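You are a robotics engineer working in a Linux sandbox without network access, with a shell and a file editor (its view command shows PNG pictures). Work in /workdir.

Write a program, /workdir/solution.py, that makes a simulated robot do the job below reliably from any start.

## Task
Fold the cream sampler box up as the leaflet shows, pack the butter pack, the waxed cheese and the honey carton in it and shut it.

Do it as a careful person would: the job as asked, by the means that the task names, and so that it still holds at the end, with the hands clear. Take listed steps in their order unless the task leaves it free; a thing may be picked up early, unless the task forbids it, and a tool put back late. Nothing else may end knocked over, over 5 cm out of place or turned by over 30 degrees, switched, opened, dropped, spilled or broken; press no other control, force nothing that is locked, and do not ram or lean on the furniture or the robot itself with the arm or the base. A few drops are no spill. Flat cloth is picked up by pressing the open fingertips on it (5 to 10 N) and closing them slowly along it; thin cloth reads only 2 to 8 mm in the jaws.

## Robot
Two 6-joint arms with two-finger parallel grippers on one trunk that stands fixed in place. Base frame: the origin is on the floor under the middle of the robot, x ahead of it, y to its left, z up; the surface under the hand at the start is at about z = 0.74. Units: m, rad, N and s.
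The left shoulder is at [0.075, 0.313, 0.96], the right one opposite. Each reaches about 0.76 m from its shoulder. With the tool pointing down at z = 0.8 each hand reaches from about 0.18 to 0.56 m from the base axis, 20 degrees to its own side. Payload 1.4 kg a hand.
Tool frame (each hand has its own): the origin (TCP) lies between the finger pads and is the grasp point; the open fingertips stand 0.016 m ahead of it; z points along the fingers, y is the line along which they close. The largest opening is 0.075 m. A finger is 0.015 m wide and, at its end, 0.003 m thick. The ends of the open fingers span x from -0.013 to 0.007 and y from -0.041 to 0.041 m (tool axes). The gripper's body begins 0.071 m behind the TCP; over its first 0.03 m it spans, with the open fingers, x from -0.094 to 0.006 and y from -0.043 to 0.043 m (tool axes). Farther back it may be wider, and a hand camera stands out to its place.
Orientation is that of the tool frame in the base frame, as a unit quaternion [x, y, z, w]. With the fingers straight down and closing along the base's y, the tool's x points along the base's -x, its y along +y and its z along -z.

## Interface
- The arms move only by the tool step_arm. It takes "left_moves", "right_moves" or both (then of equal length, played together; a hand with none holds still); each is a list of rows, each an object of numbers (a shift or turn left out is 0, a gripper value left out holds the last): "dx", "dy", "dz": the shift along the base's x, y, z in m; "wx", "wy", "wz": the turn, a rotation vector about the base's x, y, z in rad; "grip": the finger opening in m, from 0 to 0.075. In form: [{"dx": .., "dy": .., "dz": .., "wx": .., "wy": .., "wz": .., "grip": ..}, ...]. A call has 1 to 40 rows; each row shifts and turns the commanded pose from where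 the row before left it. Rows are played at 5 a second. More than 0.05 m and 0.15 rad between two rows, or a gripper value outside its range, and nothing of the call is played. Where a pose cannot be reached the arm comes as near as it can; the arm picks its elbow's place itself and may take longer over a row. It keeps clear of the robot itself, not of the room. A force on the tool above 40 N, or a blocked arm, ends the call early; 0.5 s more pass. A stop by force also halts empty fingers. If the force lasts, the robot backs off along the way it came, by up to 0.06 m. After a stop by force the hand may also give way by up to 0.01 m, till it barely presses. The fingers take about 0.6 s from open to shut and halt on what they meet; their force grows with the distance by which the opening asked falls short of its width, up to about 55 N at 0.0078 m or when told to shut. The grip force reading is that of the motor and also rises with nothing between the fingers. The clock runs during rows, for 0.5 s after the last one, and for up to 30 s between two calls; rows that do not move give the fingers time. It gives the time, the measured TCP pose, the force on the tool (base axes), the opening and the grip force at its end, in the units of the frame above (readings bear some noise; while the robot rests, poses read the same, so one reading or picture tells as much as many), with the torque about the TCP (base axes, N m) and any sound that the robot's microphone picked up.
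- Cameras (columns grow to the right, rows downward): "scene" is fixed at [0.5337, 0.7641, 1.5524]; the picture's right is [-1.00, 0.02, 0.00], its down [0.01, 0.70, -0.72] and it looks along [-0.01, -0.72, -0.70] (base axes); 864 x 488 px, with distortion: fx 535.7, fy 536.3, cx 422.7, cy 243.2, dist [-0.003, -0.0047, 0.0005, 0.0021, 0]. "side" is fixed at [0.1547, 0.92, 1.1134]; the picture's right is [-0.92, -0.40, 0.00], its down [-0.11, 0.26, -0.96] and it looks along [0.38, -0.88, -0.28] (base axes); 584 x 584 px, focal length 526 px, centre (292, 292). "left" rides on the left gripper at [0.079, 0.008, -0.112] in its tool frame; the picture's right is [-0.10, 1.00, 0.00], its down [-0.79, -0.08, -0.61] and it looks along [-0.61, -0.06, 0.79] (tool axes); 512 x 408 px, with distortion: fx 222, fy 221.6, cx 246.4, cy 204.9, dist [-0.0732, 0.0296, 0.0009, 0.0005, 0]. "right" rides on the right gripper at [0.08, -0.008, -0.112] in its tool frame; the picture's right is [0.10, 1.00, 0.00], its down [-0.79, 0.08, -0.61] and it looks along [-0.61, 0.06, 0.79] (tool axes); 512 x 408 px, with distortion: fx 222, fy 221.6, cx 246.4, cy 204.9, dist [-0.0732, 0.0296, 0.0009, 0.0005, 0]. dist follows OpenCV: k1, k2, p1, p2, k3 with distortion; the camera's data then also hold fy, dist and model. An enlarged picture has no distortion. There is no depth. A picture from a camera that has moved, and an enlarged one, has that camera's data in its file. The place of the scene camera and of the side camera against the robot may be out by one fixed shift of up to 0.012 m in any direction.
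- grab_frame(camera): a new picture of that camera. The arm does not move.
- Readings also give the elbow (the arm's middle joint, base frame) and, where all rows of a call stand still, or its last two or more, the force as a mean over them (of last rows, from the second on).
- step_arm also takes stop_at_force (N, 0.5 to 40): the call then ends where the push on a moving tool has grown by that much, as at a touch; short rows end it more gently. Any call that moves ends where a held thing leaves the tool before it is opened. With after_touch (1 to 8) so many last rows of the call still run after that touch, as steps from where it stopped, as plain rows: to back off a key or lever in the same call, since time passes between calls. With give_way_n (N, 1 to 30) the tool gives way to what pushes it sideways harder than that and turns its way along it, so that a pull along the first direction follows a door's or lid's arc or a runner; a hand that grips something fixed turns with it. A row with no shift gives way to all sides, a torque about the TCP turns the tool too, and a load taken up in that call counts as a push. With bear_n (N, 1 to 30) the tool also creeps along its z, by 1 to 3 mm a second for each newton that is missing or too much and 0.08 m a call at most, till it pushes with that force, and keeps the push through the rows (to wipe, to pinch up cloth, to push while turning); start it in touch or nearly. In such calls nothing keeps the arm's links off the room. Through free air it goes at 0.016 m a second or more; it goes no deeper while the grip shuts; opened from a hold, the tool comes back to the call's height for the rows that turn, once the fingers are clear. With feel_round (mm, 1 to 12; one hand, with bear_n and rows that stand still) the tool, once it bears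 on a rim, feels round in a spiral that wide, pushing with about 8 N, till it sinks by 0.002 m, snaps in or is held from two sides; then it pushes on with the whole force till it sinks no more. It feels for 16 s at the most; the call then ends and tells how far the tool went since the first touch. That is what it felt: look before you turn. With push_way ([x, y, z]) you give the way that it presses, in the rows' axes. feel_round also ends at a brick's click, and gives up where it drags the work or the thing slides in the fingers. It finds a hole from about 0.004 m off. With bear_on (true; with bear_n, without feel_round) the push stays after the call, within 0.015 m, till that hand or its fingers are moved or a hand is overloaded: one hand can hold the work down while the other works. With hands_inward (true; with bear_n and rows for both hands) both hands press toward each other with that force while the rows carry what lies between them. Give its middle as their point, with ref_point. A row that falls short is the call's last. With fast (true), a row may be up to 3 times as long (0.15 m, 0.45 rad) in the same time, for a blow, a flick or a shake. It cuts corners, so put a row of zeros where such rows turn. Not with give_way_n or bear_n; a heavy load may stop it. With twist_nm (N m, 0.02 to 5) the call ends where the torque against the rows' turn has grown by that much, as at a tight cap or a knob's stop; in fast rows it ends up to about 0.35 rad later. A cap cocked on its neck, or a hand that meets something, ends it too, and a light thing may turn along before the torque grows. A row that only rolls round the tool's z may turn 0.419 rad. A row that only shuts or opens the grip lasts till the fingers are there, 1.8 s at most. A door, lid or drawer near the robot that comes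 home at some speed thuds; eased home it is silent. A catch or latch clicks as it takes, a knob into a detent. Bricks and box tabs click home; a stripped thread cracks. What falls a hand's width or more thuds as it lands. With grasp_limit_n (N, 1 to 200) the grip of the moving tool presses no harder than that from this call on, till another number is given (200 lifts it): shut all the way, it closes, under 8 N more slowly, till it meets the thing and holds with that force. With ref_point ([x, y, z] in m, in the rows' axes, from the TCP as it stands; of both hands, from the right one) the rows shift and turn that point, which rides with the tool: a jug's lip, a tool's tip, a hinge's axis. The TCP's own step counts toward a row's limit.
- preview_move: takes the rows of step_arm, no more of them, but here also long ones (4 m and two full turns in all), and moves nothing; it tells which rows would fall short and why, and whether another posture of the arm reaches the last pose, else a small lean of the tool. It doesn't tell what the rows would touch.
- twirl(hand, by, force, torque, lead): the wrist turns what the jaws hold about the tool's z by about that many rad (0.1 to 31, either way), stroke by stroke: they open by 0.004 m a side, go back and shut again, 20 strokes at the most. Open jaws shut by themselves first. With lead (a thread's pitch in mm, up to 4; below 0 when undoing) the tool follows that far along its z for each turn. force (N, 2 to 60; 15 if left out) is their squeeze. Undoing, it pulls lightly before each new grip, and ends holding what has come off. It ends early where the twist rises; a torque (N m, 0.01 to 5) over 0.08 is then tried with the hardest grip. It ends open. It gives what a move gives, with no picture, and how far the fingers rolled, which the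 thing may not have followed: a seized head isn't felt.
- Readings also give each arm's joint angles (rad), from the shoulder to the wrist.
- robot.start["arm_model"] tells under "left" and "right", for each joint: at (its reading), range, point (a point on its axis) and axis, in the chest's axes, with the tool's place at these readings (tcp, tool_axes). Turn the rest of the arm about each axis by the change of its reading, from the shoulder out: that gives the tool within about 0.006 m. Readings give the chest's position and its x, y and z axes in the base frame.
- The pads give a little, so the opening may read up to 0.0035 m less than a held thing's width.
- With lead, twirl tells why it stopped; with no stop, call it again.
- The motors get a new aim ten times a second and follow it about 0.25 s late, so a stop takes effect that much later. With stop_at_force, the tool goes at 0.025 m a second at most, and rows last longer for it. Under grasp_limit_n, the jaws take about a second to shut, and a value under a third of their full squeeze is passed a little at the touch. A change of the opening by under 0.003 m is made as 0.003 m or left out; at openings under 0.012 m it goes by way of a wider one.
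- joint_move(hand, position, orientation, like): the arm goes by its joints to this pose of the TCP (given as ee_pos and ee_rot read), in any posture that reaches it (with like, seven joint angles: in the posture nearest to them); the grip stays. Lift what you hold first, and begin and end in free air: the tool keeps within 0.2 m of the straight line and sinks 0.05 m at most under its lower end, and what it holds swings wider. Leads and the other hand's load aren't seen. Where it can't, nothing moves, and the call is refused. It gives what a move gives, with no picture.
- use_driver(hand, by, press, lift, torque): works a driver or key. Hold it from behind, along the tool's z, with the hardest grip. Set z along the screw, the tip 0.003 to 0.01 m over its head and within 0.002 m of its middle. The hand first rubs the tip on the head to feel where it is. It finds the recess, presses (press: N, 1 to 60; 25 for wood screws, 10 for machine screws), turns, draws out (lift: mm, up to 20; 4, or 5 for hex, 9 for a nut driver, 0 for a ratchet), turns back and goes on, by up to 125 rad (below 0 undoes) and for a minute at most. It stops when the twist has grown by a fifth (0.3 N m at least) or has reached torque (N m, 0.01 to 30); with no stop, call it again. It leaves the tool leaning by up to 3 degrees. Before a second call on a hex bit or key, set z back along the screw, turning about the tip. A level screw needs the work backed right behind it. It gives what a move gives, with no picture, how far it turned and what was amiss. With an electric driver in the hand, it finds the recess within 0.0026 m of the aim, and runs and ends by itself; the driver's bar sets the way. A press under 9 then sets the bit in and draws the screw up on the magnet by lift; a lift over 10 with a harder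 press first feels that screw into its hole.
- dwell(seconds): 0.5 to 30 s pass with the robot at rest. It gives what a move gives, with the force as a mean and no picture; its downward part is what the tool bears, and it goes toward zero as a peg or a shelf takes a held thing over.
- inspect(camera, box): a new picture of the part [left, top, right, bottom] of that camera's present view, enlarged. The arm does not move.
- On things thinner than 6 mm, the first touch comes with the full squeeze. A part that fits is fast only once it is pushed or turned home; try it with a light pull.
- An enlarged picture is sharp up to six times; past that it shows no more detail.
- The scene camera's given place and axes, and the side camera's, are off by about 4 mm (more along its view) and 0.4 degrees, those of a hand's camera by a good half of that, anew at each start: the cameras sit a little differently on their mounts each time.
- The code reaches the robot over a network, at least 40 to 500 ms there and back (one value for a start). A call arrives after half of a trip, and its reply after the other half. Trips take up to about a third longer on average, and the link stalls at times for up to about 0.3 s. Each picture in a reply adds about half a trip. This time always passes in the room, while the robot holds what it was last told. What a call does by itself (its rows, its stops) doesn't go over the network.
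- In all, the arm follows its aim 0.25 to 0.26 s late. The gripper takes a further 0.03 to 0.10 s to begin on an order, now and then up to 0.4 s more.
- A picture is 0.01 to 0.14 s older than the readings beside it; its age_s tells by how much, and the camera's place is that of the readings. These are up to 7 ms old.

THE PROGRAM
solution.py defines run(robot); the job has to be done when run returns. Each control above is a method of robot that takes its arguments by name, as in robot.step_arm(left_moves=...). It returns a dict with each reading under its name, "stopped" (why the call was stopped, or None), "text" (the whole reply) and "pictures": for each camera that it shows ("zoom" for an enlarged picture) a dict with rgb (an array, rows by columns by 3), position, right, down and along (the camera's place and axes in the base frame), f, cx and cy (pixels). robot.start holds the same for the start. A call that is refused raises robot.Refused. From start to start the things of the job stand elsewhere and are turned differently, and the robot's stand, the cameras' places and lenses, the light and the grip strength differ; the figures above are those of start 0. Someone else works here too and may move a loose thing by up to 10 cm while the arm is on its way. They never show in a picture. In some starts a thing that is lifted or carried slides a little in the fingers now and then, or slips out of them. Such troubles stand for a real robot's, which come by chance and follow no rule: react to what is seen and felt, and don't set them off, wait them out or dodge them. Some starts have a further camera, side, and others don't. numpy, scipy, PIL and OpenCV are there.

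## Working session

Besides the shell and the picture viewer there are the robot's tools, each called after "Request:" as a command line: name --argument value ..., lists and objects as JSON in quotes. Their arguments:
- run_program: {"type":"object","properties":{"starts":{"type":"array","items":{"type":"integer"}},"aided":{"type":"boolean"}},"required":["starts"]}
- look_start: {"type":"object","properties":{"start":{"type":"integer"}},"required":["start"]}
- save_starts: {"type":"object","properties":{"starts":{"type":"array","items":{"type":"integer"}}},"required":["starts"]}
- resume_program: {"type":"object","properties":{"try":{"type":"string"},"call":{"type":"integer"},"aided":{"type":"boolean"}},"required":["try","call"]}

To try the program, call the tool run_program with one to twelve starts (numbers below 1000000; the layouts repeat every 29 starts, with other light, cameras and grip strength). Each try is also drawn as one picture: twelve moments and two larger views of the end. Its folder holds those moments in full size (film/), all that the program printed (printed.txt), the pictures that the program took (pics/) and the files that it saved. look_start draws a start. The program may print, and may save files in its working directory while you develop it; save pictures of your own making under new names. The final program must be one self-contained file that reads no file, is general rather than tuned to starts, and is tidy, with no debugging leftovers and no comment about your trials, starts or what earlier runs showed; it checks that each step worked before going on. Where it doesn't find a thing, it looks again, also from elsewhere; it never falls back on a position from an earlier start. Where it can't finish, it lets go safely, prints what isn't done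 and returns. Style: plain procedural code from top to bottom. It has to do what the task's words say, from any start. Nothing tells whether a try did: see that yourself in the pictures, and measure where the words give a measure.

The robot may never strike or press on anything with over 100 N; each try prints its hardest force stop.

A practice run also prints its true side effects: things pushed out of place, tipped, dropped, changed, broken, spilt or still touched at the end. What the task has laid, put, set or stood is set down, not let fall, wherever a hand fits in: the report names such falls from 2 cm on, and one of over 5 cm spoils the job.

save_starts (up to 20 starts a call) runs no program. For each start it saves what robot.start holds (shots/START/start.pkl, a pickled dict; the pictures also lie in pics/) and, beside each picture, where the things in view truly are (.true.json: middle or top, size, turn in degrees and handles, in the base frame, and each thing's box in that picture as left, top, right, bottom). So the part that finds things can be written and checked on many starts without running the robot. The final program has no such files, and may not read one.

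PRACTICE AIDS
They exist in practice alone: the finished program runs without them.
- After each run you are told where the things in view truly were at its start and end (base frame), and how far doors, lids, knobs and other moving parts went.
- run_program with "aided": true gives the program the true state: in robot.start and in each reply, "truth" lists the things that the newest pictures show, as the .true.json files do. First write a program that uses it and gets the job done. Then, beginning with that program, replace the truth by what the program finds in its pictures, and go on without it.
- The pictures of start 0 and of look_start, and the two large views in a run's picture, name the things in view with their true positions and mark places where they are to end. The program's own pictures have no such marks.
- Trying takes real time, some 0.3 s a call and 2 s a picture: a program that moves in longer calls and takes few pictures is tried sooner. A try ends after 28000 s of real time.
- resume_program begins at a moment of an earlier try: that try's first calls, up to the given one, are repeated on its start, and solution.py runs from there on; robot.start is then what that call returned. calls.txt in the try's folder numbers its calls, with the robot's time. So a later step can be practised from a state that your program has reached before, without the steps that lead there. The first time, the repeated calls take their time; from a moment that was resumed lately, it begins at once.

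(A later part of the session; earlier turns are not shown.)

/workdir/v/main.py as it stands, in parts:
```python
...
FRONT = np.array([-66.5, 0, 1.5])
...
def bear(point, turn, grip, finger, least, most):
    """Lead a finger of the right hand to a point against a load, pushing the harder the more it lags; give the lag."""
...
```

Request:
resume_program --try "087_start8" --call 320 --aided true

```text
start 8: the program ran to its end; ended at 749 s after 79 calls; force stops 0; side effects: none; picture: runs/093_start8/film.png
truly, at the start (base frame, m): cream sampler box middle [0.524, -0.144, 0.741], turned 155.0 degrees; butter pack middle [0.513, 0.126, 0.756], turned -111.0 degrees; cream sampler box inside top [0.524, -0.146, 0.743], turned 155.0 degrees; waxed cheese middle [0.416, 0.193, 0.756], turned 99.0 degrees; honey carton middle [0.545, -0.493, 0.756], turned -52.0 degrees; cream sampler box right lid wing middle [0.342, -0.26, 0.741], turned to 0.0 degrees (shut 90.0, open 0.0); cream sampler box right back ear middle [0.37, -0.173, 0.741], turned to 0.0 degrees (shut 90.0, open 0.0); cream sampler box lid middle [0.448, -0.306, 0.741], turned to -0.0 degrees (shut 90.0, open 0.0); cream sampler box lid flap middle [0.414, -0.381, 0.741], turned to 0.0 degrees (shut 90.0, open 0.0); cream sampler box back wall middle [0.485, -0.228, 0.741], turned to -0.0 degrees (shut 90.0, open 0.0); cream sampler box right front ear middle [0.448, -0.006, 0.741], turned to -0.0 degrees (shut 90.0, open 0.0); cream sampler box right side middle [0.409, -0.09, 0.741], turned to 0.0 degrees (shut 90.0, open 0.0); cream sampler box left lid wing middle [0.552, -0.358, 0.741], turned to 0.0 degrees (shut 90.0, open 0.0); cream sampler box left back ear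 middle [0.601, -0.281, 0.741], turned to 0.0 degrees (shut 90.0, open 0.0); cream sampler box front wall middle [0.563, -0.06, 0.741], turned to -0.0 degrees (shut 90.0, open 0.0); cream sampler box left side middle [0.64, -0.198, 0.741], turned to 0.0 degrees (shut 90.0, open 0.0)
truly, at the end (base frame, m): cream sampler box middle [0.347, -0.045, 0.742], turned -3.0 degrees; butter pack middle [0.35, 0.423, 0.756], turned 179.0 degrees; cream sampler box inside top [0.347, -0.044, 0.743], turned -3.0 degrees; waxed cheese middle [0.467, 0.423, 0.756], turned 102.0 degrees; honey carton middle [0.545, -0.493, 0.756], turned -52.0 degrees; cream sampler box wall top middle [0.344, -0.109, 0.792], turned to 93.4 degrees (shut 90.0, open 0.0); cream sampler box inner wall middle [0.344, -0.105, 0.767], turned to 85.7 degrees (shut 90.0, open 0.0); cream sampler box front wall middle [0.344, -0.112, 0.767], turned to 89.5 degrees (shut 90.0, open 0.0); cream sampler box left front ear middle [0.272, -0.106, 0.767], turned to 89.6 degrees (shut 90.0, open 0.0); cream sampler box right front ear middle [0.416, -0.112, 0.767], turned to 89.6 degrees (shut 90.0, open 0.0); cream sampler box left side middle [0.245, -0.041, 0.767], turned to 89.6 degrees (shut 90.0, open 0.0); cream sampler box right side middle [0.449, -0.05, 0.767], turned to 89.6 degrees (shut 90.0, open 0.0); cream sampler box left back ear middle [0.277, 0.019, 0.767], turned to 94.2 degrees (shut 90.0, open 0.0); cream sampler box right back ear middle [0.423, 0.012, 0.767], turned to 94.7 degrees (shut 90.0, open 0.0); cream sampler box back wall middle [0.351, 0.047, 0.742], turned to 0.0 degrees (shut 90.0, open 0.0); cream sampler box lid middle [0.355, 0.134, 0.742], turned to -0.1 degrees (shut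 90.0, open 0.0)
truly, parts that move: cream sampler box right lid wing turns from 90 (shut) to 0 (open) degrees: 0 at the start, 0 to 0.2 on the way, 0.2 at the end; cream sampler box right back ear turns from 90 (shut) to 0 (open) degrees: 0 at the start, 0 to 95 on the way, 94.7 at the end; cream sampler box lid turns from 90 (shut) to 0 (open) degrees: -0 at the start, -0.1 to 0.3 on the way, -0.1 at the end; cream sampler box lid flap turns from 90 (shut) to 0 (open) degrees: 0 at the start, 0 to 0.3 on the way, 0.3 at the end; cream sampler box back wall turns from 90 (shut) to 0 (open) degrees: -0 at the start, -0.4 to 0.2 on the way, 0 at the end; cream sampler box right front ear turns from 90 (shut) to 0 (open) degrees: -0 at the start, -0 to 100.9 on the way, 89.6 at the end; cream sampler box right side turns from 90 (shut) to 0 (open) degrees: 0 at the start, 0 to 89.7 on the way, 89.6 at the end; cream sampler box left lid wing turns from 90 (shut) to 0 (open) degrees: 0 at the start, 0 to 0.2 on the way, 0.2 at the end
```

```bash
cd /workdir; python v/sh.py - ; python v/sh.py - t bear roll_inner_wall seat_tabs click_tabs pinch | tail -n +12
```

```text
# 093_start8
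  323 box r ok 0.98/212 [352.5 -54.3 448.5] err [-1.2 -1.   0.4] fw=-1/1 Ls=73/80
  327 box l ok 1.00/213 [353.1 -54.7 448.1] err [-0.6 -1.4  0. ] wt=6/0 Ls=73/80
  338 box l ok 1.00/213 [354.5 -45.  447.7] err [-1.2 -0.7  0.6] wt=17/12 Ls=73/80
  388 * seat_tabs:1192 heard click, click
  396 box r ok 0.99/154 [353.2 -44.3 447.8] err [-2.6  1.  -0.3] fw=90/90 wt=70/81 iw=90/98 Ls=73/89 Lfe=79/90 Rfe=80/90
== 11 the front wall ok n=399 t=749 cpu=2 [347. -45.  87.] Rbe=95 Rfe=90 Rs=90 Lbe=94 fw=90 Ls=90 wt=93 iw=86 Lfe=90 
361 bear:1048 R[-77.7 1.4 39.7] e[2.1 -1.4 0.6] F[-3.4 -3.7 -1.4] w67.7 box [-0.3 -1.2] -1 Rfe=86 fw=72 Ls=76 Lfe=84
362 bear:1048 R[-77.7 1.4 39.6] e[2.1 -1.4 0.8] F[-4.8 -0.8 0.6] w67.7 box [-0.3 -1.2] -1
363 bear:1048 R[-77.7 1.5 39.6] e[2.1 -1.5 0.8] F[-3. 0.5 -0.5] w67.9 box [-0.3 -1.2] 0
364 bear:1048 R[-67.3 1.4 40.3] e[2.7 -1.4 -0.8] F[-4.4 -0.7 -0.1] w67.7 box [-0.3 -1.2] 0 Rfe=94 fw=86 wt=58 Lfe=99
365 bear:1048 R[-65.7 1.3 40.7] e[1.2 -1.3 -1.3] F[-4.8 -4. -1.3] w67.7 box [-0.3 -1.2] 0 Rfe=96 fw=88 Lfe=101
366 roll_inner_wall:1175 R[-63.3 0.2 43.] e[-1.2 -0.2 -3.5] F[-2. 1.3 0.8] w49.9 box [-0.3 -1.2] 0 Rfe=101 fw=91 wt=56 Lfe=106
367 bear:1048 R[-28.6 0.9 75.2] e[-0.6 -0.9 0.5] F[-2.6 0.2 -0.5] w52.8 box [-0.3 -1.2] 0 Rfe=94 fw=88 Lfe=99
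368 bear:1048 R[-24.4 1.2 72.9] e[-1.5 -1.2 -2.8] F[-2.3 1.4 -0.4] w52.8 box [-0.3 -1.2] 0 Rfe=98 fw=90 Ls=78 Lfe=103
369 bear:1048 R[-21.6 1.2 70.1] e[-2.2 -1.2 -6.] F[-2.7 0.3 1.2] w52.8 box [-0.3 -1.2] 0 Rfe=100 wt=58 iw=5 Lfe=106
370 bear:1048 R[-21.7 0.7 68.7] e[-2. -0.7 -4.6] F[-2.1 1.3 1.7] w52.8 box [-0.3 -1.2] 0 Rfe=98 Rs=83 Ls=80 wt=63
371 bear:1048 R[-22.7 0.1 64.1] e[-1. -0.1 0.] F[-1. -2. 2.7] w53.0 box [-0.3 -1.2] 0 Rfe=94 Rs=85 fw=87 Ls=82 wt=72 Lfe=102
372 bear:1048 R[-21.6 0.3 57.7] e[-1.1 -0.3 0.1] F[-1.2 0.7 1.7] w52.8 box [-0.3 -1.2] 0 Rs=87 Ls=85 wt=79
373 bear:1048 R[-21.4 0.3 50.9] e[-1.3 -0.3 0.4] F[-1.9 0.6 2.2] w49.0 box [-0.3 -1.2] 0 Rs=88 fw=89 Ls=89 wt=86 iw=6
374 bear:1048 R[-21.6 0.1 45.6] e[-2.2 -0.1 -0.6] F[-2.3 0.9 1.8] w44.9 box [-0.3 -1.2] 0 fw=91 Ls=91 wt=91
375 bear:1048 R[-21.7 -0.1 45.4] e[-2.1 0.1 -0.4] F[-1. 1.1 3.] w44.9 box [-0.3 -1.2] 0
376 bear:1048 R[-21.8 -0.2 45.] e[-2. 0.2 -0.1] F[-0.4 0.4 3.7] w44.9 box [-0.3 -1.2] 0
377 bear:1048 R[-23.8 -0. 42.7] e[-2.1 0. -3.8] F[-2.4 1.8 6.] w41.8 box [-0.3 -1.2] 0 Rfe=90 wt=93 iw=10 Lfe=100
378 bear:1048 R[-24. -0.6 42.6] e[-2. 0.6 -3.7] F[-0.3 0.9 6.4] w42.0 box [-0.3 -1.2] 0
379 bear:1048 R[-26.4 -0.4 39.2] e[-2.8 0.4 -5.9] F[-2.5 0.9 6.3] w38.4 box [-0.3 -1.2] 0 wt=90 iw=21
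380 bear:1048 R[-26.2 -0.9 39.1] e[-3. 0.9 -5.9] F[-0.2 0.3 7.5] w38.4 box [-0.3 -1.2] 0 Lfe=98
381 bear:1048 R[-27.1 -1.4 36.7] e[-2.1 1.4 -3.5] F[-0.2 0.1 9.] w37.9 box [-0.3 -1.2] 0 iw=26
382 seat_tabs:1186 R[-45.5 1. 15.2] e[-4.4 -1. 3.5] F[-2.4 -0.7 6.1] w19.7 box [0.7 -1.2] 0 fw=89 Ls=89 wt=87 iw=76 Lfe=90
383 seat_tabs:1188 R[-60.3 0.4 14.9] e[-2.2 -0.4 2.6] F[0.9 0.6 3.3] w8.4 box [-0.3 -1.2] 0 wt=72 iw=108
384 pinch:988 R[-60.2 0.4 14.8] e[-2.3 -0.4 2.7] F[0.8 -1.7 2.9] w8.4 box [-0.3 -1.2] 0
385 seat_tabs:1190 R[-59.6 -0.6 16.] e[-2.9 0.6 1.5] F[1.9 -2.4 17.2] w8.4 box [-0.3 -1.2] 0
386 seat_tabs:1192 R[-59.6 -0.6 16.] e[-2.9 0.6 1.5] F[1.8 -1.3 15.6] w8.6 box [-0.3 -1.2] 0
387 seat_tabs:1192 R[-59.6 -0.6 15.9] e[-2.9 0.6 1.6] F[0.2 -1.4 15.3] w9.1 box [-0.3 -1.2] 0
388 seat_tabs:1192 R[-59.5 -0.8 15.2] e[-3. 0.8 2.3] F[0.5 -1.2 16.2] w9.1 box [-0.3 -1.2] 0 wt=80 iw=100
389 seat_tabs:1192 R[-59.5 -0.8 15.2] e[-3. 0.8 2.3] F[-0.3 -1. 16.6] w9.1 box [-0.3 -1.2] 0
390 seat_tabs:1192 R[-59.5 -0.8 11.6] e[-3. 0.8 5.9] F[0.3 -0.7 12.5] w9.6 box [-0.3 -1.2] 0
391 seat_tabs:1192 R[-59.6 -0.9 10.6] e[-2.9 0.9 6.9] F[-0.3 -0.2 12.3] w9.4 box [-0.3 -1.2] 0
392 seat_tabs:1193 R[-62.8 2.2 100.3] e[0.3 -2.2 1.2] F[-0.1 -0.1 -0.6] w30.5 box [-0.3 -1.2] 0 iw=98
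397 click_tabs:1198 R[-55.1 0.3 76.] e[-1.4 -0.3 -2.5] F[-1.2 2.1 0.6] w0.0 box [-0.9 -2.6] 0
398 click_tabs:1199 R[-56. -1.1 51.6] e[0.5 1.1 3.9] F[0.2 -0.7 25.] w0.0 box [-0.9 -2.6] 0 wt=93 iw=86
399 click_tabs:1200 R[-56.8 1.1 98.3] e[0.3 -1.1 3.2] F[-1.3 2. -1.6] w0.0 box [-0.9 -2.6] -1
```

```bash
cd /workdir
cp v/main.py v/snap/main_093.py; cat v/parts/3_prepare.py; grep -v "^ *[0-9]* box" runs/087_start8/log.txt | head -40
```

```text
# ---------------------------------------------------------------- learning the arms and the table

MIDDLE = 53 * U
ASIDE = {'left': 390, 'right': 335}
# Places of the left fingertips, and the hand's roll, for pictures of the flat blank; the right hand mirrors them.
FIRST_LOOKS = [((310, 80, 280), 0), ((340, 260, 210), 0), ((400, 140, 190), -75), ((310, 150, 160), 35)]
SECOND_LOOKS = [((340, -20, 90), 0), ((350, 170, 130), 0), ((330, 90, 120), -125), ((420, 130, 110), -20)]


def find_blank():
    """Look for the flat blank all over the table, with either hand."""
    for hand, eye, target in (('left', (310, 80, 280), (410, 0, 0)), ('right', (310, -80, 280), (410, 0, 0)),
                              ('left', (300, 150, 300), (480, 100, 0)), ('right', (300, -150, 300), (480, -100, 0))):
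        stand_by(OTHER[hand])
        S.box = np.array([450.0, 0, 0])
        fit = locate_blank(look(hand, np.array(eye), np.array(target)), range(0, 360, 6), 330)
        if fit and fit.count > 120:
            S.box = fit.box
            return
    raise Trouble('the flat box is not to be seen')


def calibrate(rounds):
    """Fit both arms' errors, and the blank's place in each round, to the camera poses seen; give each one's miss."""
    play_of_joints = np.diag(np.r_[[0.6] * 3, [0.002] * 3] ** -2)
    sightings = []
    for number, fits in enumerate(rounds):
        for fit in fits:
            edges = 3 * fit.information[:6, :6] + 1e-6 * np.eye(6)
            weight = np.linalg.cholesky(np.linalg.inv(np.linalg.inv(edges) + np.linalg.inv(play_of_joints))).T
            sightings.append((number, fit, weight))

    def misses(values):
        errors, boxes = dict(zip(HANDS, USUAL + values[:48].reshape(2, 24) * SPREAD)), values[48:].reshape(-1, 3)
        rows = []
        for number, fit, weight in sightings:
            eye, axes = camera_pose(fit, errors[fit.hand])
            back = yaw(fit.box[2] - boxes[number, 2])
            eye = back @ (eye - np.r_[boxes[number, :2], 0]) + np.r_[fit.box[:2], 0]
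            rows.append(weight @ np.r_[eye - fit.eye, rotation_vector(back @ axes @ fit.axes.T)])
        ends = [fit.focal * apex_direction(fit, errors[fit.hand]) + fit.centre - fit.apex
                for _, fit, _ in sightings if fit.apex is not None]
        return np.r_[np.ravel(rows), np.ravel(ends) / 2, values[:48]]

    start = np.r_[np.ravel([(S.errors[hand] - USUAL) / SPREAD for hand in HANDS]),
                  np.ravel([fits[0].box for fits in rounds])]
    result = least_squares(misses, start, method='lm', ftol=1e-4)
    S.errors = dict(zip(HANDS, USUAL + result.x[:48].reshape(2, 24) * SPREAD))
    S.box = result.x[-3:]
    return np.linalg.norm(result.fun[:6 * len(sightings)].reshape(-1, 6), axis=1)


def learn_arms(looks):
    """Picture the flat blank from several poses of each hand, and learn from that how the arms truly stand."""
    fits = []
    for hand, some in (('left', looks[:2]), ('right', looks), ('left', looks[2:])):
        stand_by(OTHER[hand])
        for eye, roll in some:
            target = np.clip(to_room(MIDDLE), (300, -80, 0), (450, 80, 0))
            view = look(hand, np.array(eye) * (1, SIGN[hand], 1), target, SIGN[hand] * roll)
            fit = locate_blank(view, (), 0) or locate_blank(view, S.box[2] + np.arange(-24, 25, 6), 130)
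            fits += [fit] if fit else []
    if min(sum(fit.hand == hand for fit in fits) for hand in HANDS) < 3:
        raise Trouble('the flat box is not seen well enough')
    errors = S.errors
    if calibrate(S.rounds + [fits]).max() > 7:
        S.errors = errors
        raise Trouble('the pictures of the flat box do not agree')
    S.rounds.append(fits)
    for hand in HANDS:
        aim_at_motors(hand, S.aim[hand].angles, 0)


def map_table():
    """Find where the table is, how near its edge comes and where the room on it ends."""
    views = [look_aside(hand) for hand in HANDS] + S.rounds[0]
    S.free = np.zeros(PLAN.shape[:2], np.uint8)
    for view in views:
        view.eye, view.axes = camera_pose(view, S.errors[view.hand])
        S.free |= (sample(view.table, project(view, PLAN)) > 0.9) & (np.linalg.norm(PLAN - view.eye, axis=2) < 700)
    S.free = cv2.morphologyEx(S.free, cv2.MORPH_OPEN, np.ones((5, 5)))
    ahead = PLAN[0, :, 0]
    S.near = ahead[np.argmax(S.free.sum(0) > 60)]
    for name in ITEMS:
        places = [place for place in (locate_item(view, name) for view in views) if place]
        S.items[name] = min(places, key=lambda place: place[1])[0] if places else search_item(name)
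        cv2.circle(S.free, np.int32((S.items[name][:2] - PLAN_ORIGIN) / CELL), 75 // CELL, 1, -1)
    S.free |= cv2.dilate(shadow(1e5 * UP, S.box, S.creases), np.ones((9, 9)))
    blocked = (S.free[abs(PLAN[:, 0, 1]) < 250] == 0).sum(0) > 12
    S.far = ahead[np.argmax((blocked & (ahead > 550)) | (ahead > 850))]


def survey():
    find_blank()
    learn_arms(FIRST_LOOKS)
    map_table()


# ---------------------------------------------------------------- handling the things

def look_aside(hand, side=320):
    stand_by(OTHER[hand])
    return look(hand, np.array([300, SIGN[hand] * min(side, 380), 290]), np.array([400, SIGN[hand] * side, 0]))


def search_item(name):
    """Look over the table from one place after another until a thing is found."""
    for side in (320, 150, 450, 0):
        for hand in HANDS:
            place = locate_item(look_aside(hand, side), name)
            if place:
                return place[0]
    raise Trouble(f'the {name} is not to be seen')


def hand_for(place):
    return min(HANDS, key=lambda hand: np.linalg.norm(place[:2] - S.arm[hand].points[0, :2]))


def watch_item(name):
    """Find a thing anew from just above it; give the hand that is over it."""
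    for _ in range(3):
        hand, target = hand_for(S.items[name]), np.r_[S.items[name][:2], 0]
        stand_by(OTHER[hand])
        eye = np.r_[np.clip(target[0], 280, 440), SIGN[hand] * max(SIGN[hand] * target[1], 0), box_height() + 100]
        place = locate_item(look(hand, eye, target), name)
        moved = not place or np.linalg.norm(place[0][:2] - target[:2]) > 25
        S.items[name] = place[0] if place else search_item(name)
        if not moved:
            return hand
    raise Trouble(f'the {name} is not seen clearly')


def grip_cost(hand, name, heading):
    """How ill a heading of the hand suits a thing: the reach it lacks, and how near a finger comes to others."""
    middle = np.r_[S.items[name][:2], 0]
    cost = out_of_reach(hand, middle + 10 * UP, yaw(heading) @ DOWN) + abs(heading) / 30
    for neighbour in ITEMS.keys() - {name}:
        outline = cv2.convexHull(np.float32(item_corners(neighbour, S.items[neighbour])[:, :2]))
        for side in (-42, 42):
            finger = middle + yaw(heading) @ (5, side, 0)
            cost += 3 * max(0, 14 + cv2.pointPolygonTest(outline, tuple(finger[:2]), True))
    return cost


def grip_headings(name):
    period = ITEMS[name].period
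    return [heading for heading in wrap(S.items[name][2], period) + period * np.arange(-10, 11) if abs(heading) < 150]


def fetch(hand, name, end, final):
    """Grip a thing and carry it low over the table, till it hangs over `end` with the hand at a final heading."""
    item, start = ITEMS[name], np.r_[S.items[name][:2], 10]
    heading = min(grip_headings(name), key=lambda angle: grip_cost(hand, name, angle))
    travel(hand, way(start + 55 * UP, yaw(heading) @ DOWN, 75))
    move(hand, [way(start)] + WAIT, step=12)
    turn = tool_pose(hand, S.aim[hand].angles, S.errors[hand])[1]
    move(hand, [way(turn=turn, grip=0)] + 5 * WAIT, grasp_limit_n=item.force)
    if abs(width(hand) - item.width) > 6:
        raise Trouble(f'the {name} is not in the fingers')
    S.carrying = True
    line = np.linspace(start, end, 20)[:, :2]
    crowded = any(np.linalg.norm(line - S.items[other][:2], axis=1).min() < 95 for other in ITEMS.keys() - {name})
    lift = (42 if crowded else 12) * UP
    move(hand, [way(start + lift), way(end + lift, yaw(final - heading) @ turn)], step=20)


def put_down(hand, name):
    """Open the fingers off a thing that stands where the hand is, and rise."""
    if abs(width(hand) - ITEMS[name].width) > 6:
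        raise Trouble(f'the {name} has slipped out')
    S.carrying, aim = False, S.aim[hand]
    point = aim.tcp + aim.turn @ TIP
    move(hand, [way(grip=min(width(hand) + 16, 75))] + 3 * WAIT + [way(point + 70 * UP)], step=15, grasp_limit_n=200)
    S.items[name] = np.r_[point[:2], np.degrees(np.arctan2(-aim.turn[0, 1], aim.turn[1, 1]))]


def parking_place(name, hand):
    """The nearest spot beside the work that is bare table and clear of the other things."""
    room = cv2.distanceTransform(S.free, cv2.DIST_L2, 5) * CELL
    side, ahead = SIGN[hand] * PLAN[..., 1], PLAN[..., 0]
    cost = (np.maximum(side - ASIDE[hand] - 30, 4 * (ASIDE[hand] + 30 - side)) + 4 * np.maximum(0, 45 - room)
            + 0.1 * np.linalg.norm(PLAN[..., :2] - S.items[name][:2], axis=2) + np.maximum(0, abs(ahead - 385) - 95))
    for neighbour in ITEMS.keys() - {name}:
        cost += 3 * np.maximum(0, 115 - np.linalg.norm(PLAN[..., :2] - S.items[neighbour][:2], axis=2))
    return PLAN[np.unravel_index(cost.argmin(), cost.shape)]


def park(name):
    """Set a thing down beside the work, square to the table."""
    hand = watch_item(name)
    end = parking_place(name, hand) + 10 * UP
    fetch(hand, name, end, 0)
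    move(hand, [way(end + 8 * UP), way(end, push=-UP)] + WAIT, step=6)
    put_down(hand, name)


def in_the_way(name):
    place = S.items[name]
    hand = hand_for(place)
    return (SIGN[hand] * place[1] < ASIDE[hand]
            or min(out_of_reach(hand, np.r_[place[:2], 10], yaw(angle) @ DOWN) for angle in grip_headings(name)) > 2)


def clear_table():
    """Move the things out of the room that folding and turning the box takes, the outermost first."""
    for name in sorted(ITEMS, key=lambda name: -abs(S.items[name][1])):
        if in_the_way(name):
            park(name)


# ---------------------------------------------------------------- moving the box

def watch_box(hand, loose=(), target=MIDDLE, height=250):
    """Find the box, and the angles of its loose creases, from above; failing that, from other places."""
    for hand, side, rise in ((hand, 50, 0), (OTHER[hand], 70, 30), (hand, 170, 40), (OTHER[hand], 170, 40)):
        stand_by(OTHER[hand])
        middle = to_room(target)
        eye = np.array([np.clip(middle[0] - 20, 300, 370), middle[1] + SIGN[hand] * side, height + rise])
        view = look(hand, eye, middle)
        if locate_box(view, loose):
            return view
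    raise Trouble('the box is not to be seen')


def lengthwise():
    """The box's place with the lid pointing away from the robot and the floor on the table."""
    return np.array([max(min(330, S.far - 320), S.near + 55, 275), 0, 0])


def drag_blank(shift, angle):
    """Press two fingertips on the flat blank, far apart and over the table, shift its middle and turn it about that."""
    middle, force = to_room(MIDDLE), 6
    card = cv2.morphologyEx(shadow(1e5 * UP, S.box, S.creases), cv2.MORPH_CLOSE, np.ones((3, 3)))
    spots = PLAN[cv2.erode(card, np.ones((11, 11))) > 0]

    def carried(points, part):
        return middle + part * shift + (points - middle) @ yaw(part * angle).T + 3 * UP

    strokes = {}
    for hand in HANDS:
        cost = np.linalg.norm(carried(spots, 0.5) - carried(middle, 0.5) - SIGN[hand] * 165 * V, axis=1)
        for place in (carried(spots, 0), carried(spots, 1)):
            cost += 5 * np.maximum(0, max(S.near + 20, 260) - place[:, 0])
            cost += 2 * np.maximum(0, np.linalg.norm((place - S.arm[hand].points[0])[:, :2], axis=1) - 470)
        spot = spots[cost.argmin()]
        strokes[hand] = []
        for part in np.linspace(0, 1, 9):
            ahead = carried(spot, part + 0.01) - carried(spot, part)
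            strokes[hand].append(way(carried(spot, part), push=force * (0.6 * ahead / np.linalg.norm(ahead) - UP)))
        travel(hand, way(carried(spot, 0) + 15 * UP, lean(SIGN[hand] * V, 10, DOWN), 0))
    move('left', *([way(strokes[hand][0].point, push=-force * UP)] for hand in HANDS), step=5)
    move('left', *(strokes[hand] + 2 * WAIT for hand in HANDS), step=14)
    move('left', *([way(push=-force * UP), way(push=ZERO), way(strokes[hand][-1].point + 50 * UP)] for hand in HANDS))
    S.box = np.r_[(middle + shift - yaw(S.box[2] + angle) @ MIDDLE)[:2], S.box[2] + angle]


def square_blank():
    """Slide the flat blank, stroke by stroke, until it lies lengthwise before the robot."""
    for _ in range(12):
        watch_box('left')
        shift, angle = np.r_[lengthwise()[:2], 0] + MIDDLE - to_room(MIDDLE), -wrap(S.box[2])
        if np.linalg.norm(shift) < 12 and abs(angle) < 4:
            return
        drag_blank(shift, np.clip(angle, -55, 55) if np.linalg.norm(shift) < 70 or abs(angle) < 25 else 0)
    raise Trouble('the flat box does not come to its place')


  35 cal [1.4 1.  1.8 1.2 2.5 1.6 2.  1.5] gauge [5.4 3.1 0.4]
  near 288.0 far 798.0
  42 butter [513.9 127.6  71.8] err [-4.5 -1.6] 3
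  42 waxed  [415.8 191.3   1.1] err [-5.6 -4.8] 7
  42 honey  [ 552.  -486.3   34.5] err [1.7 3.5] -3
== 0 finding the box and the things ok n=42 t=62 cpu=2 [ 524. -144.  245.]  
  45 honey  [ 551.8 -490.    38.2] err [ 1.4 -0.1] 0
  45 !! clear_table: the right hand cannot reach there
  53 waxed  [422.3 188.2  -5.8] err [ 1. -8.] 0
  56 !! clear_table: the waxed cheese is not in the fingers
  67 waxed  [471.6 168.2  -4.6] err [ 0.2 -5.9] 4
  76 butter [517.1 124.8  69.7] err [-1.3 -4.4] 1
== 1 making room ok n=82 t=136 cpu=1 [ 524. -144.  245.]  
== 2 laying the box square ok n=121 t=218 cpu=2 [327.  11.  -3.]  
  147 cal [3.  1.3 1.8 2.3 2.5 1.9 2.6 2.  1.4 2.6 2.7 2.7 2.9 2.5 2.9 2.2] gauge [ 8.7 -0.3  0.1]
== 3 measuring the box ok n=147 t=265 cpu=2 [327.  11.  -3.]  
== 4 the right side ok n=205 t=365 cpu=2 [328.  15.  -3.] Rbe=-9 Rfe=-9 Rs=86 
== 5 the left side ok n=239 t=424 cpu=1 [329.   9.  -3.] Rbe=-9 Rfe=-9 Rs=86 Ls=80 
== 6 the right back ear ok n=258 t=466 cpu=1 [328.   7.  -4.] Rbe=95 Rfe=-9 Rs=74 Ls=80 
== 7 the left back ear ok n=277 t=508 cpu=1 [327.   9.  -4.] Rbe=95 Rfe=-9 Rs=74 Lbe=95 Ls=70 
== 8 turning the box ok n=288 t=533 cpu=0 [348. -51.  89.] Rbe=95 Rfe=-9 Rs=86 Lbe=95 Ls=70 
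== 9 the left front ear ok n=304 t=568 cpu=1 [346. -53.  88.] Rbe=95 Rfe=-9 Rs=86 Lbe=95 Ls=80 Lfe=80 
== 10 the right front ear ok n=320 t=604 cpu=1 [345. -53.  88.] Rbe=95 Rfe=80 Rs=85 Lbe=94 Ls=80 Lfe=80 
  352 * press_inner_wall:1158 stopped stopped in row 7 (right hand): the held thing left the tool; the commanded pose is now the measured one
  353 * press_inner_wall:1158 stopped stopped in row 1 (right hand): the held thing left the tool; the commanded pose is now the measured one
  355 * press_inner_wall:1158 stopped stopped in row 5 (right hand): the held thing left the tool; the commanded pose is now the measured one
  356 * press_inner_wall:1158 stopped stopped in row 2 (right hand): the held thing left the tool; the commanded pose is now the measured one
  375 !! fold_front: the front wall stands at 53 degrees
  404 !! fold_front: the front wall stands at 53 degrees
  418 * press_inner_wall:1158 stopped stopped in row 8 (right hand): the held thing left the tool; the commanded pose is now the measured one
  420 * press_inner_wall:1158 stopped stopped in row 5 (right hand): the held thing left the tool; the commanded pose is now the measured one
  439 !! fold_front: the front wall stands at 53 degrees
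  468 !! fold_front: the front wall stands at 53 degrees
== 11 the front wall FAILED n=472 t=862 cpu=4 [345. -41.  88.] Rbe=94 Rfe=84 Rs=86 Lbe=94 fw=51 Ls=80 wt=34 iw=72 Lfe=80 
```

```bash
cd /workdir; cat v/parts/2_see.py
```

```text
# ---------------------------------------------------------------- the box as a chain of panels

def band(u0, v0, u1, v1):
    return [(u0, -v0), (u1, -v1), (u1, v1), (u0, v0)]


def mirrored(outline, along, side):
    return [(along * u, side * v) for u, v in outline]


def list_panels():
    """For each panel of the blank: its parent, a point of its crease, the way into it, and its outlines."""
    wall = [(-63, 101.5), (63, 101.5), (63, 152), (-63, 152)]
    ear = [(63, 104), (121.3, 104), (121.3, 139.5), (102, 150.1), (63, 150.1)]
    wing = [(124, 97.3), (125.7, 105), (131.8, 114.1), (140.9, 122.1), (155, 131.4), (170, 139.3), (215.8, 139.3),
            (231.8, 97.3)]
    tab = [(-171.5, 39), (-174.5, 40), (-174.5, 71), (-171.5, 72)]
    panels = {'floor': (None, ZERO, U, [band(-66.5, 101.5, 66.5, 101.5)]),
              'front wall': ('floor', -66.5 * U, -U, [band(-66.5, 101.5, -117.5, 101.5)]),
              'wall top': ('front wall', -117.5 * U, -U, [band(-117.5, 98.5, -124.3, 98.5)]),
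              'inner wall': ('wall top', -124.3 * U, -U, [band(-124.3, 98.5, -171.5, 95.5), tab, mirrored(tab, 1, -1)]),
              'back wall': ('floor', 66.5 * U, U, [band(66.5, 101, 117.8, 101)]),
              'lid': ('back wall', 117.8 * U, U, [band(117.8, 97.3, 240, 97.3)]),
              'flap': ('lid', 240 * U, U, [band(240, 92, 281.5, 80)])}
    for name, side in SIGN.items():
        panels[name + ' side'] = ('floor', side * 101.5 * V, side * V, [mirrored(wall, 1, side)])
        panels[name + ' front ear'] = (name + ' side', -63 * U, -U, [mirrored(ear, -1, side)])
        panels[name + ' back ear'] = (name + ' side', 63 * U, U, [mirrored(ear, 1, side)])
        panels[name + ' wing'] = ('lid', side * 97.3 * V, side * V, [mirrored(wing, 1, side)])
    return panels


def list_rim():
    """Points along all outlines in the middle of the card, with their outward directions, panels and outlines."""
    rim = []
    outlines = [(number, np.c_[outline, np.full(len(outline), 1.5)])
                for number, panel in enumerate(PANELS.values()) for outline in panel[3]]
    for piece, (number, corners) in enumerate(outlines):
        for first, second in zip(corners, np.roll(corners, -1, 0)):
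            length = np.linalg.norm(second - first)
            outward = np.cross(second - first, UP) / length
            outward *= np.sign(outward @ (first - corners.mean(0)))
            count = max(int(length / 4), 1)
            rim += [(first + (second - first) * (i + 0.5) / count, outward, number, piece) for i in range(count)]
    points, outward, panel, piece = map(np.array, zip(*rim))
    return Record(points=points, outward=outward, panel=panel, piece=piece, outlines=outlines)


PANELS = list_panels()
CREASES = list(PANELS)[1:]
RIM = list_rim()


def place_panels(box, creases):
    """Turn and shift of each panel in the room; and for each crease a point, its axis and the panels it carries."""
    turns, shifts, hinges = {'floor': yaw(box[2])}, {'floor': np.r_[box[:2], 0]}, {}
    for number, name in enumerate(CREASES, 1):
        parent, point, inward, _ = PANELS[name]
        point, axis = point + 1.5 * UP, np.cross(inward, UP)
        fold = rotation(axis * np.radians(creases[name]))
        turns[name] = turns[parent] @ fold
        shifts[name] = shifts[parent] + turns[parent] @ (point - fold @ point)
        hinges[name] = (turns[parent] @ point + shifts[parent], turns[parent] @ axis, [])
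        while name != 'floor':
            hinges[name][2].append(number)
            name = PANELS[name][0]
    return np.array(list(turns.values())), np.array(list(shifts.values())), hinges


def panel_corners(box, creases):
    turns, shifts, _ = place_panels(box, creases)
    return [corners @ turns[number].T + shifts[number] for number, corners in RIM.outlines]


def box_height():
    return max(40, np.vstack(panel_corners(S.box, S.creases))[:, 2].max())


# ---------------------------------------------------------------- pictures of the hand cameras

APEX = np.array([4.7, 0, 15])
CELL = 3
PLAN_ORIGIN = np.array([0, -630])
PLAN = np.dstack([*np.meshgrid(np.arange(0, 930, CELL), np.arange(-630, 630, CELL)), np.zeros((420, 310))])


def picture(hand):
    """A picture without distortion, its colours scaled by those of the red table, and how the camera sits."""
    shot = S.robot.grab_frame(camera=hand)['pictures'][hand]
    lens = np.array([[shot['f'], 0, shot['cx']], [0, shot.get('fy', shot['f']), shot['cy']], [0, 0, 1]])
    even = np.array([[shot['f'], 0, shot['cx']], [0, shot['f'], shot['cy']], [0, 0, 1]])
    image = cv2.undistort(shot['rgb'], lens, np.array(shot.get('dist', np.zeros(5)), float), None, even)
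    red, green, blue = cv2.split(cv2.GaussianBlur(image.astype(np.float32), (0, 0), 0.8) + 1)
    warm, pale = green / red, blue / green
    reddish = (warm > 0.42) & (warm < 0.68) & (pale > 0.74) & (red > 35)
    if reddish.sum() > 5000:
        S.tint[hand] = (0.56 / np.median(warm[reddish]), 0.875 / np.median(pale[reddish]), np.median(red[reddish]))
    warm, pale, bright = warm * S.tint[hand][0], pale * S.tint[hand][1], red / S.tint[hand][2]
    eye, axes = camera_place(shot)
    turn = axes @ S.mount[hand][1].T
    view = Record(hand=hand, angles=motor_angles(hand, (eye - turn @ S.mount[hand][0], turn)),
                  focal=shot['f'], centre=even[:2, 2], mount=S.mount[hand],
                  green=cv2.GaussianBlur(image[..., 1].astype(np.float32), (0, 0), 0.6),
                  warm=warm, pale=pale, bright=bright,
                  table=(warm > 0.42) & (warm < 0.66) & (pale > 0.76) & (bright > 0.25),
                  card=(warm > 0.76) & (pale > 0.68) & (bright > 0.85))
    view.eye, view.axes = camera_pose(view, S.errors[hand])
    view.apex = find_apex(view)
    return view


def camera_pose(view, errors):
    tcp, turn, _ = tool_pose(view.hand, view.angles, errors)
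    return tcp + turn @ (view.mount[0] + errors[18:21]), turn @ rotation(errors[21:24]) @ view.mount[1]


def look(hand, eye, target, roll=0):
    """Take a picture with the fingertips at `eye` and `target` well in view."""
    back = eye - target
    level = np.linalg.norm(back[:2]) + 1e-6
    turn = lean(np.r_[back[:2], 0] / level, np.degrees(np.arctan2(level, back[2])), yaw(roll) @ DOWN)
    travel(hand, way(eye, turn @ rotation(V * np.radians(9)), 0))
    move(hand, 2 * WAIT)
    return picture(hand)


def project(view, points):
    local = (points - view.eye) @ view.axes
    return view.focal * local[..., :2] / np.maximum(local[..., 2:], 5) + view.centre


def on_level(view, pixels, height=0):
    rays = np.c_[(pixels - view.centre) / view.focal, np.ones(len(pixels))] @ view.axes.T
    return view.eye + rays * (height - view.eye[2]) / np.minimum(rays[:, 2:], -1e-3)


def sample(image, pixels):
    pixels = pixels.astype(np.float32)
    return cv2.remap(image.astype(np.float32), pixels[..., 0], pixels[..., 1], cv2.INTER_LINEAR)


def find_apex(view):
    """The pixel where the shut fingers end, or None where the background hides it."""
    left, top = np.int32(view.focal * apex_direction(view, IDEAL) + view.centre) - (11, 11)
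    window = np.s_[top:top + 26, left:left + 23]
    rows, columns = np.nonzero((view.warm[window] > 0.72) & (view.bright[window] < 0.8))
    if len(rows) < 10 or rows.min() == 0 or np.ptp(columns[rows < rows.min() + 4]) > 9:
        return None
    return np.array([left + columns[rows < rows.min() + 4].mean(), top + rows.min()])


def apex_direction(view, errors):
    local = (APEX - view.mount[0] - errors[18:21]) @ rotation(errors[21:24]) @ view.mount[1]
    return local[:2] / local[2]


def evidence(view):
    """1 where card is seen against the table, -1 where the table itself is seen, and 0 elsewhere."""
    table = cv2.morphologyEx(view.table.astype(np.uint8), cv2.MORPH_OPEN, np.ones((5, 5)))
    inside = np.zeros_like(table)
    if table.any():
        cv2.fillConvexPoly(inside, cv2.convexHull(cv2.findNonZero(table)), 1)
    ahead = on_level(view, np.indices(table.shape)[::-1].reshape(2, -1).T)[:, 0].reshape(table.shape)
    return (view.card & (inside > 0) & (ahead > S.near) & (ahead < S.far)).astype(np.float32) - view.table


def shadow(eye, box, creases):
    """The part of the plan of the table that the box hides from a camera."""
    hidden = np.zeros(PLAN.shape[:2], np.uint8)
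    for corners in panel_corners(box, creases):
        spots = eye[:2] + (corners[:, :2] - eye[:2]) * eye[2] / np.maximum(eye[2] - corners[:, 2:], 20)
        cv2.fillConvexPoly(hidden, np.int32((spots - PLAN_ORIGIN) / CELL * 8), 1, shift=3)
    return hidden


def match_outline(view, plan, headings, scope):
    """For each heading, the place within `scope` of the last one where the box's outline fits best; best first."""
    matches, border = [], scope // CELL
    padded = np.pad(plan, border)
    for heading in headings:
        hidden = shadow(view.eye, np.r_[S.box[:2], heading], S.creases).astype(np.float32)
        pattern = hidden - 0.9 * cv2.GaussianBlur(hidden, (0, 0), 4)
        _, score, _, place = cv2.minMaxLoc(cv2.matchTemplate(padded, pattern, cv2.TM_CCORR))
        matches.append((score, np.r_[S.box[:2] + (np.array(place) - border) * CELL, heading]))
    return [box for _, box in sorted(matches, key=lambda match: -match[0])]


def match_creases(view, plan, loose):
    """Set each loose crease to the angle, near the expected one, that best explains what is hidden."""
    expected = dict(S.creases)
    for name in 2 * list(loose):
        S.creases[name] = max(np.r_[expected[name], 0:125:5], key=lambda angle: (
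            plan[shadow(view.eye, S.box, {**S.creases, name: angle}) > 0].sum() - 0.6 * abs(angle - expected[name])))


def outline_in_picture(view, turns, shifts):
    """The rim points that stand out against the background: panels, places, pixels and outward directions."""
    turn = turns[RIM.panel]
    points = np.einsum('nij,nj->ni', turn, RIM.points) + shifts[RIM.panel]
    outward = np.einsum('nij,nj->ni', turn, RIM.outward)
    face = turn[:, :, 2] * np.sign(np.sum(turn[:, :, 2] * (view.eye - points), 1))[:, None]
    ahead = (points - view.eye) @ view.axes[:, 2] > 40
    covered = np.zeros(view.green.shape, np.uint8)
    faces = project(view, np.array([points + 1.5 * face, points - 1.5 * face]))
    for piece in range(len(RIM.outlines)):
        corners = faces[:, ahead & (RIM.piece == piece)].reshape(-1, 2)
        if len(corners) > 4:
            cv2.fillConvexPoly(covered, cv2.convexHull(np.int32(corners * 8)), 1, shift=3)
    outer = face * np.where(np.sum(outward * (view.eye - points), 1) > 0, -1, 1)[:, None]
    points = points + 1.5 * outer
    pixels = project(view, points)
    along = project(view, points + np.cross(outward, face)) - pixels
    length = np.linalg.norm(along, axis=1) + 1e-9
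    normal = along[:, ::-1] * [1, -1] / length[:, None]
    normal *= np.sign(np.sum(normal * (project(view, points + outward + outer) - pixels), 1))[:, None]
    free = sample(covered, np.array([pixels + 2.5 * normal, pixels + 4 * normal])).max(0) == 0
    keep = ahead & free & (pixels > 3).all(1) & (pixels < np.array(covered.shape[::-1]) - 4).all(1)
    return RIM.panel[keep], points[keep], pixels[keep], normal[keep], np.minimum(length[keep], 1)


def find_edges(view, pixels, normal, scope):
    """How far along each normal the nearest step from card to table lies, and whether there is one."""
    steps = np.arange(-scope - 3, scope + 4)
    line = pixels[:, None] + normal[:, None] * steps[:, None]
    green = sample(view.green, line)
    fall = green[:, 1:-3] - green[:, 3:-1]
    before, peak, after = fall[:, :-2], fall[:, 1:-1], fall[:, 2:]
    edge = ((sample(view.table, line)[:, 6:] > 0.5) & (sample(view.card, line)[:, :-6] > 0.5)
            & (peak >= np.maximum(before, after)) & (peak > 12))
    offset = steps[3:-3] + 0.25 + 0.5 * (before - after) / np.minimum(before - 2 * peak + after, -1e-3)
    nearest = np.arange(len(pixels)), np.argmin(np.where(edge, abs(steps[3:-3]), 1e3), 1)
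    return np.where(edge[nearest], offset[nearest], 0), edge[nearest]


def fit_outline(view, seen, box, creases, spread, scopes):
    """Fit the camera's pose, the box's place and its creases to the edges in a picture, each within its spread."""
    change, fitted = np.zeros(9 + len(CREASES)), Record(**vars(view))
    for scope in scopes:
        fitted.eye, fitted.axes = view.eye + change[:3], rotation(change[3:6]) @ view.axes
        fitted.box = box + change[6:9]
        fitted.creases = {name: creases[name] + more for name, more in zip(CREASES, change[9:])}
        turns, shifts, hinges = place_panels(fitted.box, fitted.creases)
        panel, points, pixels, normal, length = outline_in_picture(fitted, turns, shifts)
        if len(points) < 20:
            return Record(share=0, count=0)
        offset, found = find_edges(view, pixels, normal, scope)
        depth = (points - fitted.eye) @ fitted.axes[:, 2:]
        slope = np.c_[normal * view.focal, -np.sum(normal * (pixels - view.centre), 1)] / depth @ fitted.axes.T
        hinged = [(np.r_[fitted.box[:2], 0], UP, range(len(PANELS)))] + [hinges[name] for name in CREASES]
        jacobian = np.c_[-slope, np.cross(slope, points - fitted.eye), slope[:, :2], np.radians(np.array(
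            [np.cross(points - point, slope) @ axis * np.isin(panel, moved) for point, axis, moved in hinged]).T)]
        noise = max(scope / 3, 1)
        weight = found * length / (noise ** 2 + offset ** 2)
        fitted.information = jacobian.T @ (jacobian * weight[:, None])
        change = change + np.linalg.solve(fitted.information + np.diag(spread ** -2.0),
                                          jacobian.T @ (weight * offset) - change / spread ** 2)
    telling = (abs(sample(seen, np.array([pixels - 3 * normal, pixels + 3 * normal]))) > 0.5).all(0)
    fitted.count = np.sum(found & (abs(offset) < 1.5))
    fitted.share = fitted.count / max(np.sum(telling | found), 1)
    return fitted


def locate_blank(view, headings, scope):
    """The camera's pose against the flat blank, found with the arm's errors still unknown; or None."""
    seen = evidence(view)
    spread = np.r_[[12] * 3, [0.06] * 3, [1e-4] * (3 + len(CREASES))]
    boxes = match_outline(view, sample(seen, project(view, PLAN)), headings, scope)[:5] if scope else [S.box]
    fits = [fit_outline(view, seen, box, S.creases, spread, (40, 40, 30, 30, 20, 20, 12, 12, 8, 6, 4, 3, 3, 3))
            for box in boxes]
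    best = max(fits, key=lambda fit: fit.count)
    return best if best.share > 0.85 and best.count > 60 else None


def locate_box(view, loose=()):
    """Take the box's place and its creases from a picture; tell whether it was found."""
    seen = evidence(view)
    plan = sample(seen, project(view, PLAN))
    before = S.box, dict(S.creases)
    S.box = match_outline(view, plan, S.box[2] + np.arange(-36, 37, 4), 130)[0]
    match_creases(view, plan, loose)
    sprung = [name for name in CREASES if S.creases[name] > 8 and name not in ('wall top', 'inner wall')]
    spread = np.r_[[0.7] * 3, [0.002] * 3, 10, 10, 4,
                   [12 if name in loose else 4.5 if name in sprung else 0.5 for name in CREASES]]
    fit = fit_outline(view, seen, S.box, S.creases, spread, (12, 12, 8, 8, 6, 4, 3, 3, 3))
    found = fit.share > 0.7 and fit.count > 50
    S.box, S.creases = (fit.box, fit.creases) if found else before
    return found


# ---------------------------------------------------------------- the things to be packed

def block(length, breadth):
    return np.array([(x * length / 2, y * breadth / 2, z) for x in (-1, 1) for y in (-1, 1) for z in (0, 32)])


WHEEL = np.array([radius * swing(U, V, angle) + z * UP for angle in range(0, 360, 15)
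                  for radius, z in ((24, 0), (27.5, 8), (27.5, 24), (24, 32))])
# Shape, the width that is gripped, the turn that leaves it alike, the grip force, and its ratio of green to red.
ITEMS = {'butter pack': Record(shape=block(80, 46), width=46, period=180, force=12, warm=(0.8, 1.2)),
         'waxed cheese': Record(shape=WHEEL, width=55, period=15, force=12, warm=(0, 0.4)),
         'honey carton': Record(shape=block(54, 54), width=54, period=90, force=20, warm=(0.5, 0.86))}


def item_corners(name, place):
    return ITEMS[name].shape @ yaw(place[2]).T + np.r_[place[:2], 0]


def coloured(view, name):
    """The pixels that are as red, or as yellow, as a thing."""
    return (view.warm < 0.4 if name == 'waxed cheese' else (view.warm > 0.42) & (view.pale < 0.68)) & (view.bright > 0.3)


def item_patches(view, name):
    """Outlines, in pixels, of the patches on the table that have a thing's colour and about its size."""
    low, high = ITEMS[name].warm
    _, patches, sizes, _ = cv2.connectedComponentsWithStats(coloured(view, name).astype(np.uint8))
    for number in np.flatnonzero(sizes[1:, cv2.CC_STAT_AREA] > 80) + 1:
        outline = cv2.convexHull(cv2.findNonZero(np.uint8(patches == number)))[:, 0].astype(float)
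        ground = on_level(view, outline, 32)
        middle = (ground.min(0) + ground.max(0)) / 2
        tone, area = np.percentile(view.warm[patches == number], 80), cv2.contourArea(np.float32(ground[:, :2]))
        if S.near < middle[0] < 750 and abs(middle[1]) < 620 and low < tone < high and 1200 < area < 9000:
            yield outline, middle


def locate_item(view, name):
    """Place and heading of a thing that is wholly in view, and by how much its shape misses; or None."""
    directions = np.array([swing(U, V, angle)[:2] for angle in range(0, 360, 15)]).T
    fits = []
    for outline, middle in item_patches(view, name):
        extent = (outline @ directions).max(0) + 0.2
        scale = np.linalg.norm(middle - view.eye) / view.focal
        for heading in range(0, ITEMS[name].period, 45):
            fit = least_squares(lambda place: scale * (
                (project(view, item_corners(name, place)) @ directions).max(0) - extent), np.r_[middle[:2], heading])
            fits.append((fit.x, np.sqrt(np.mean(fit.fun ** 2))))
    return min((fit for fit in fits if fit[1] < 3), key=lambda fit: fit[1], default=None)
```

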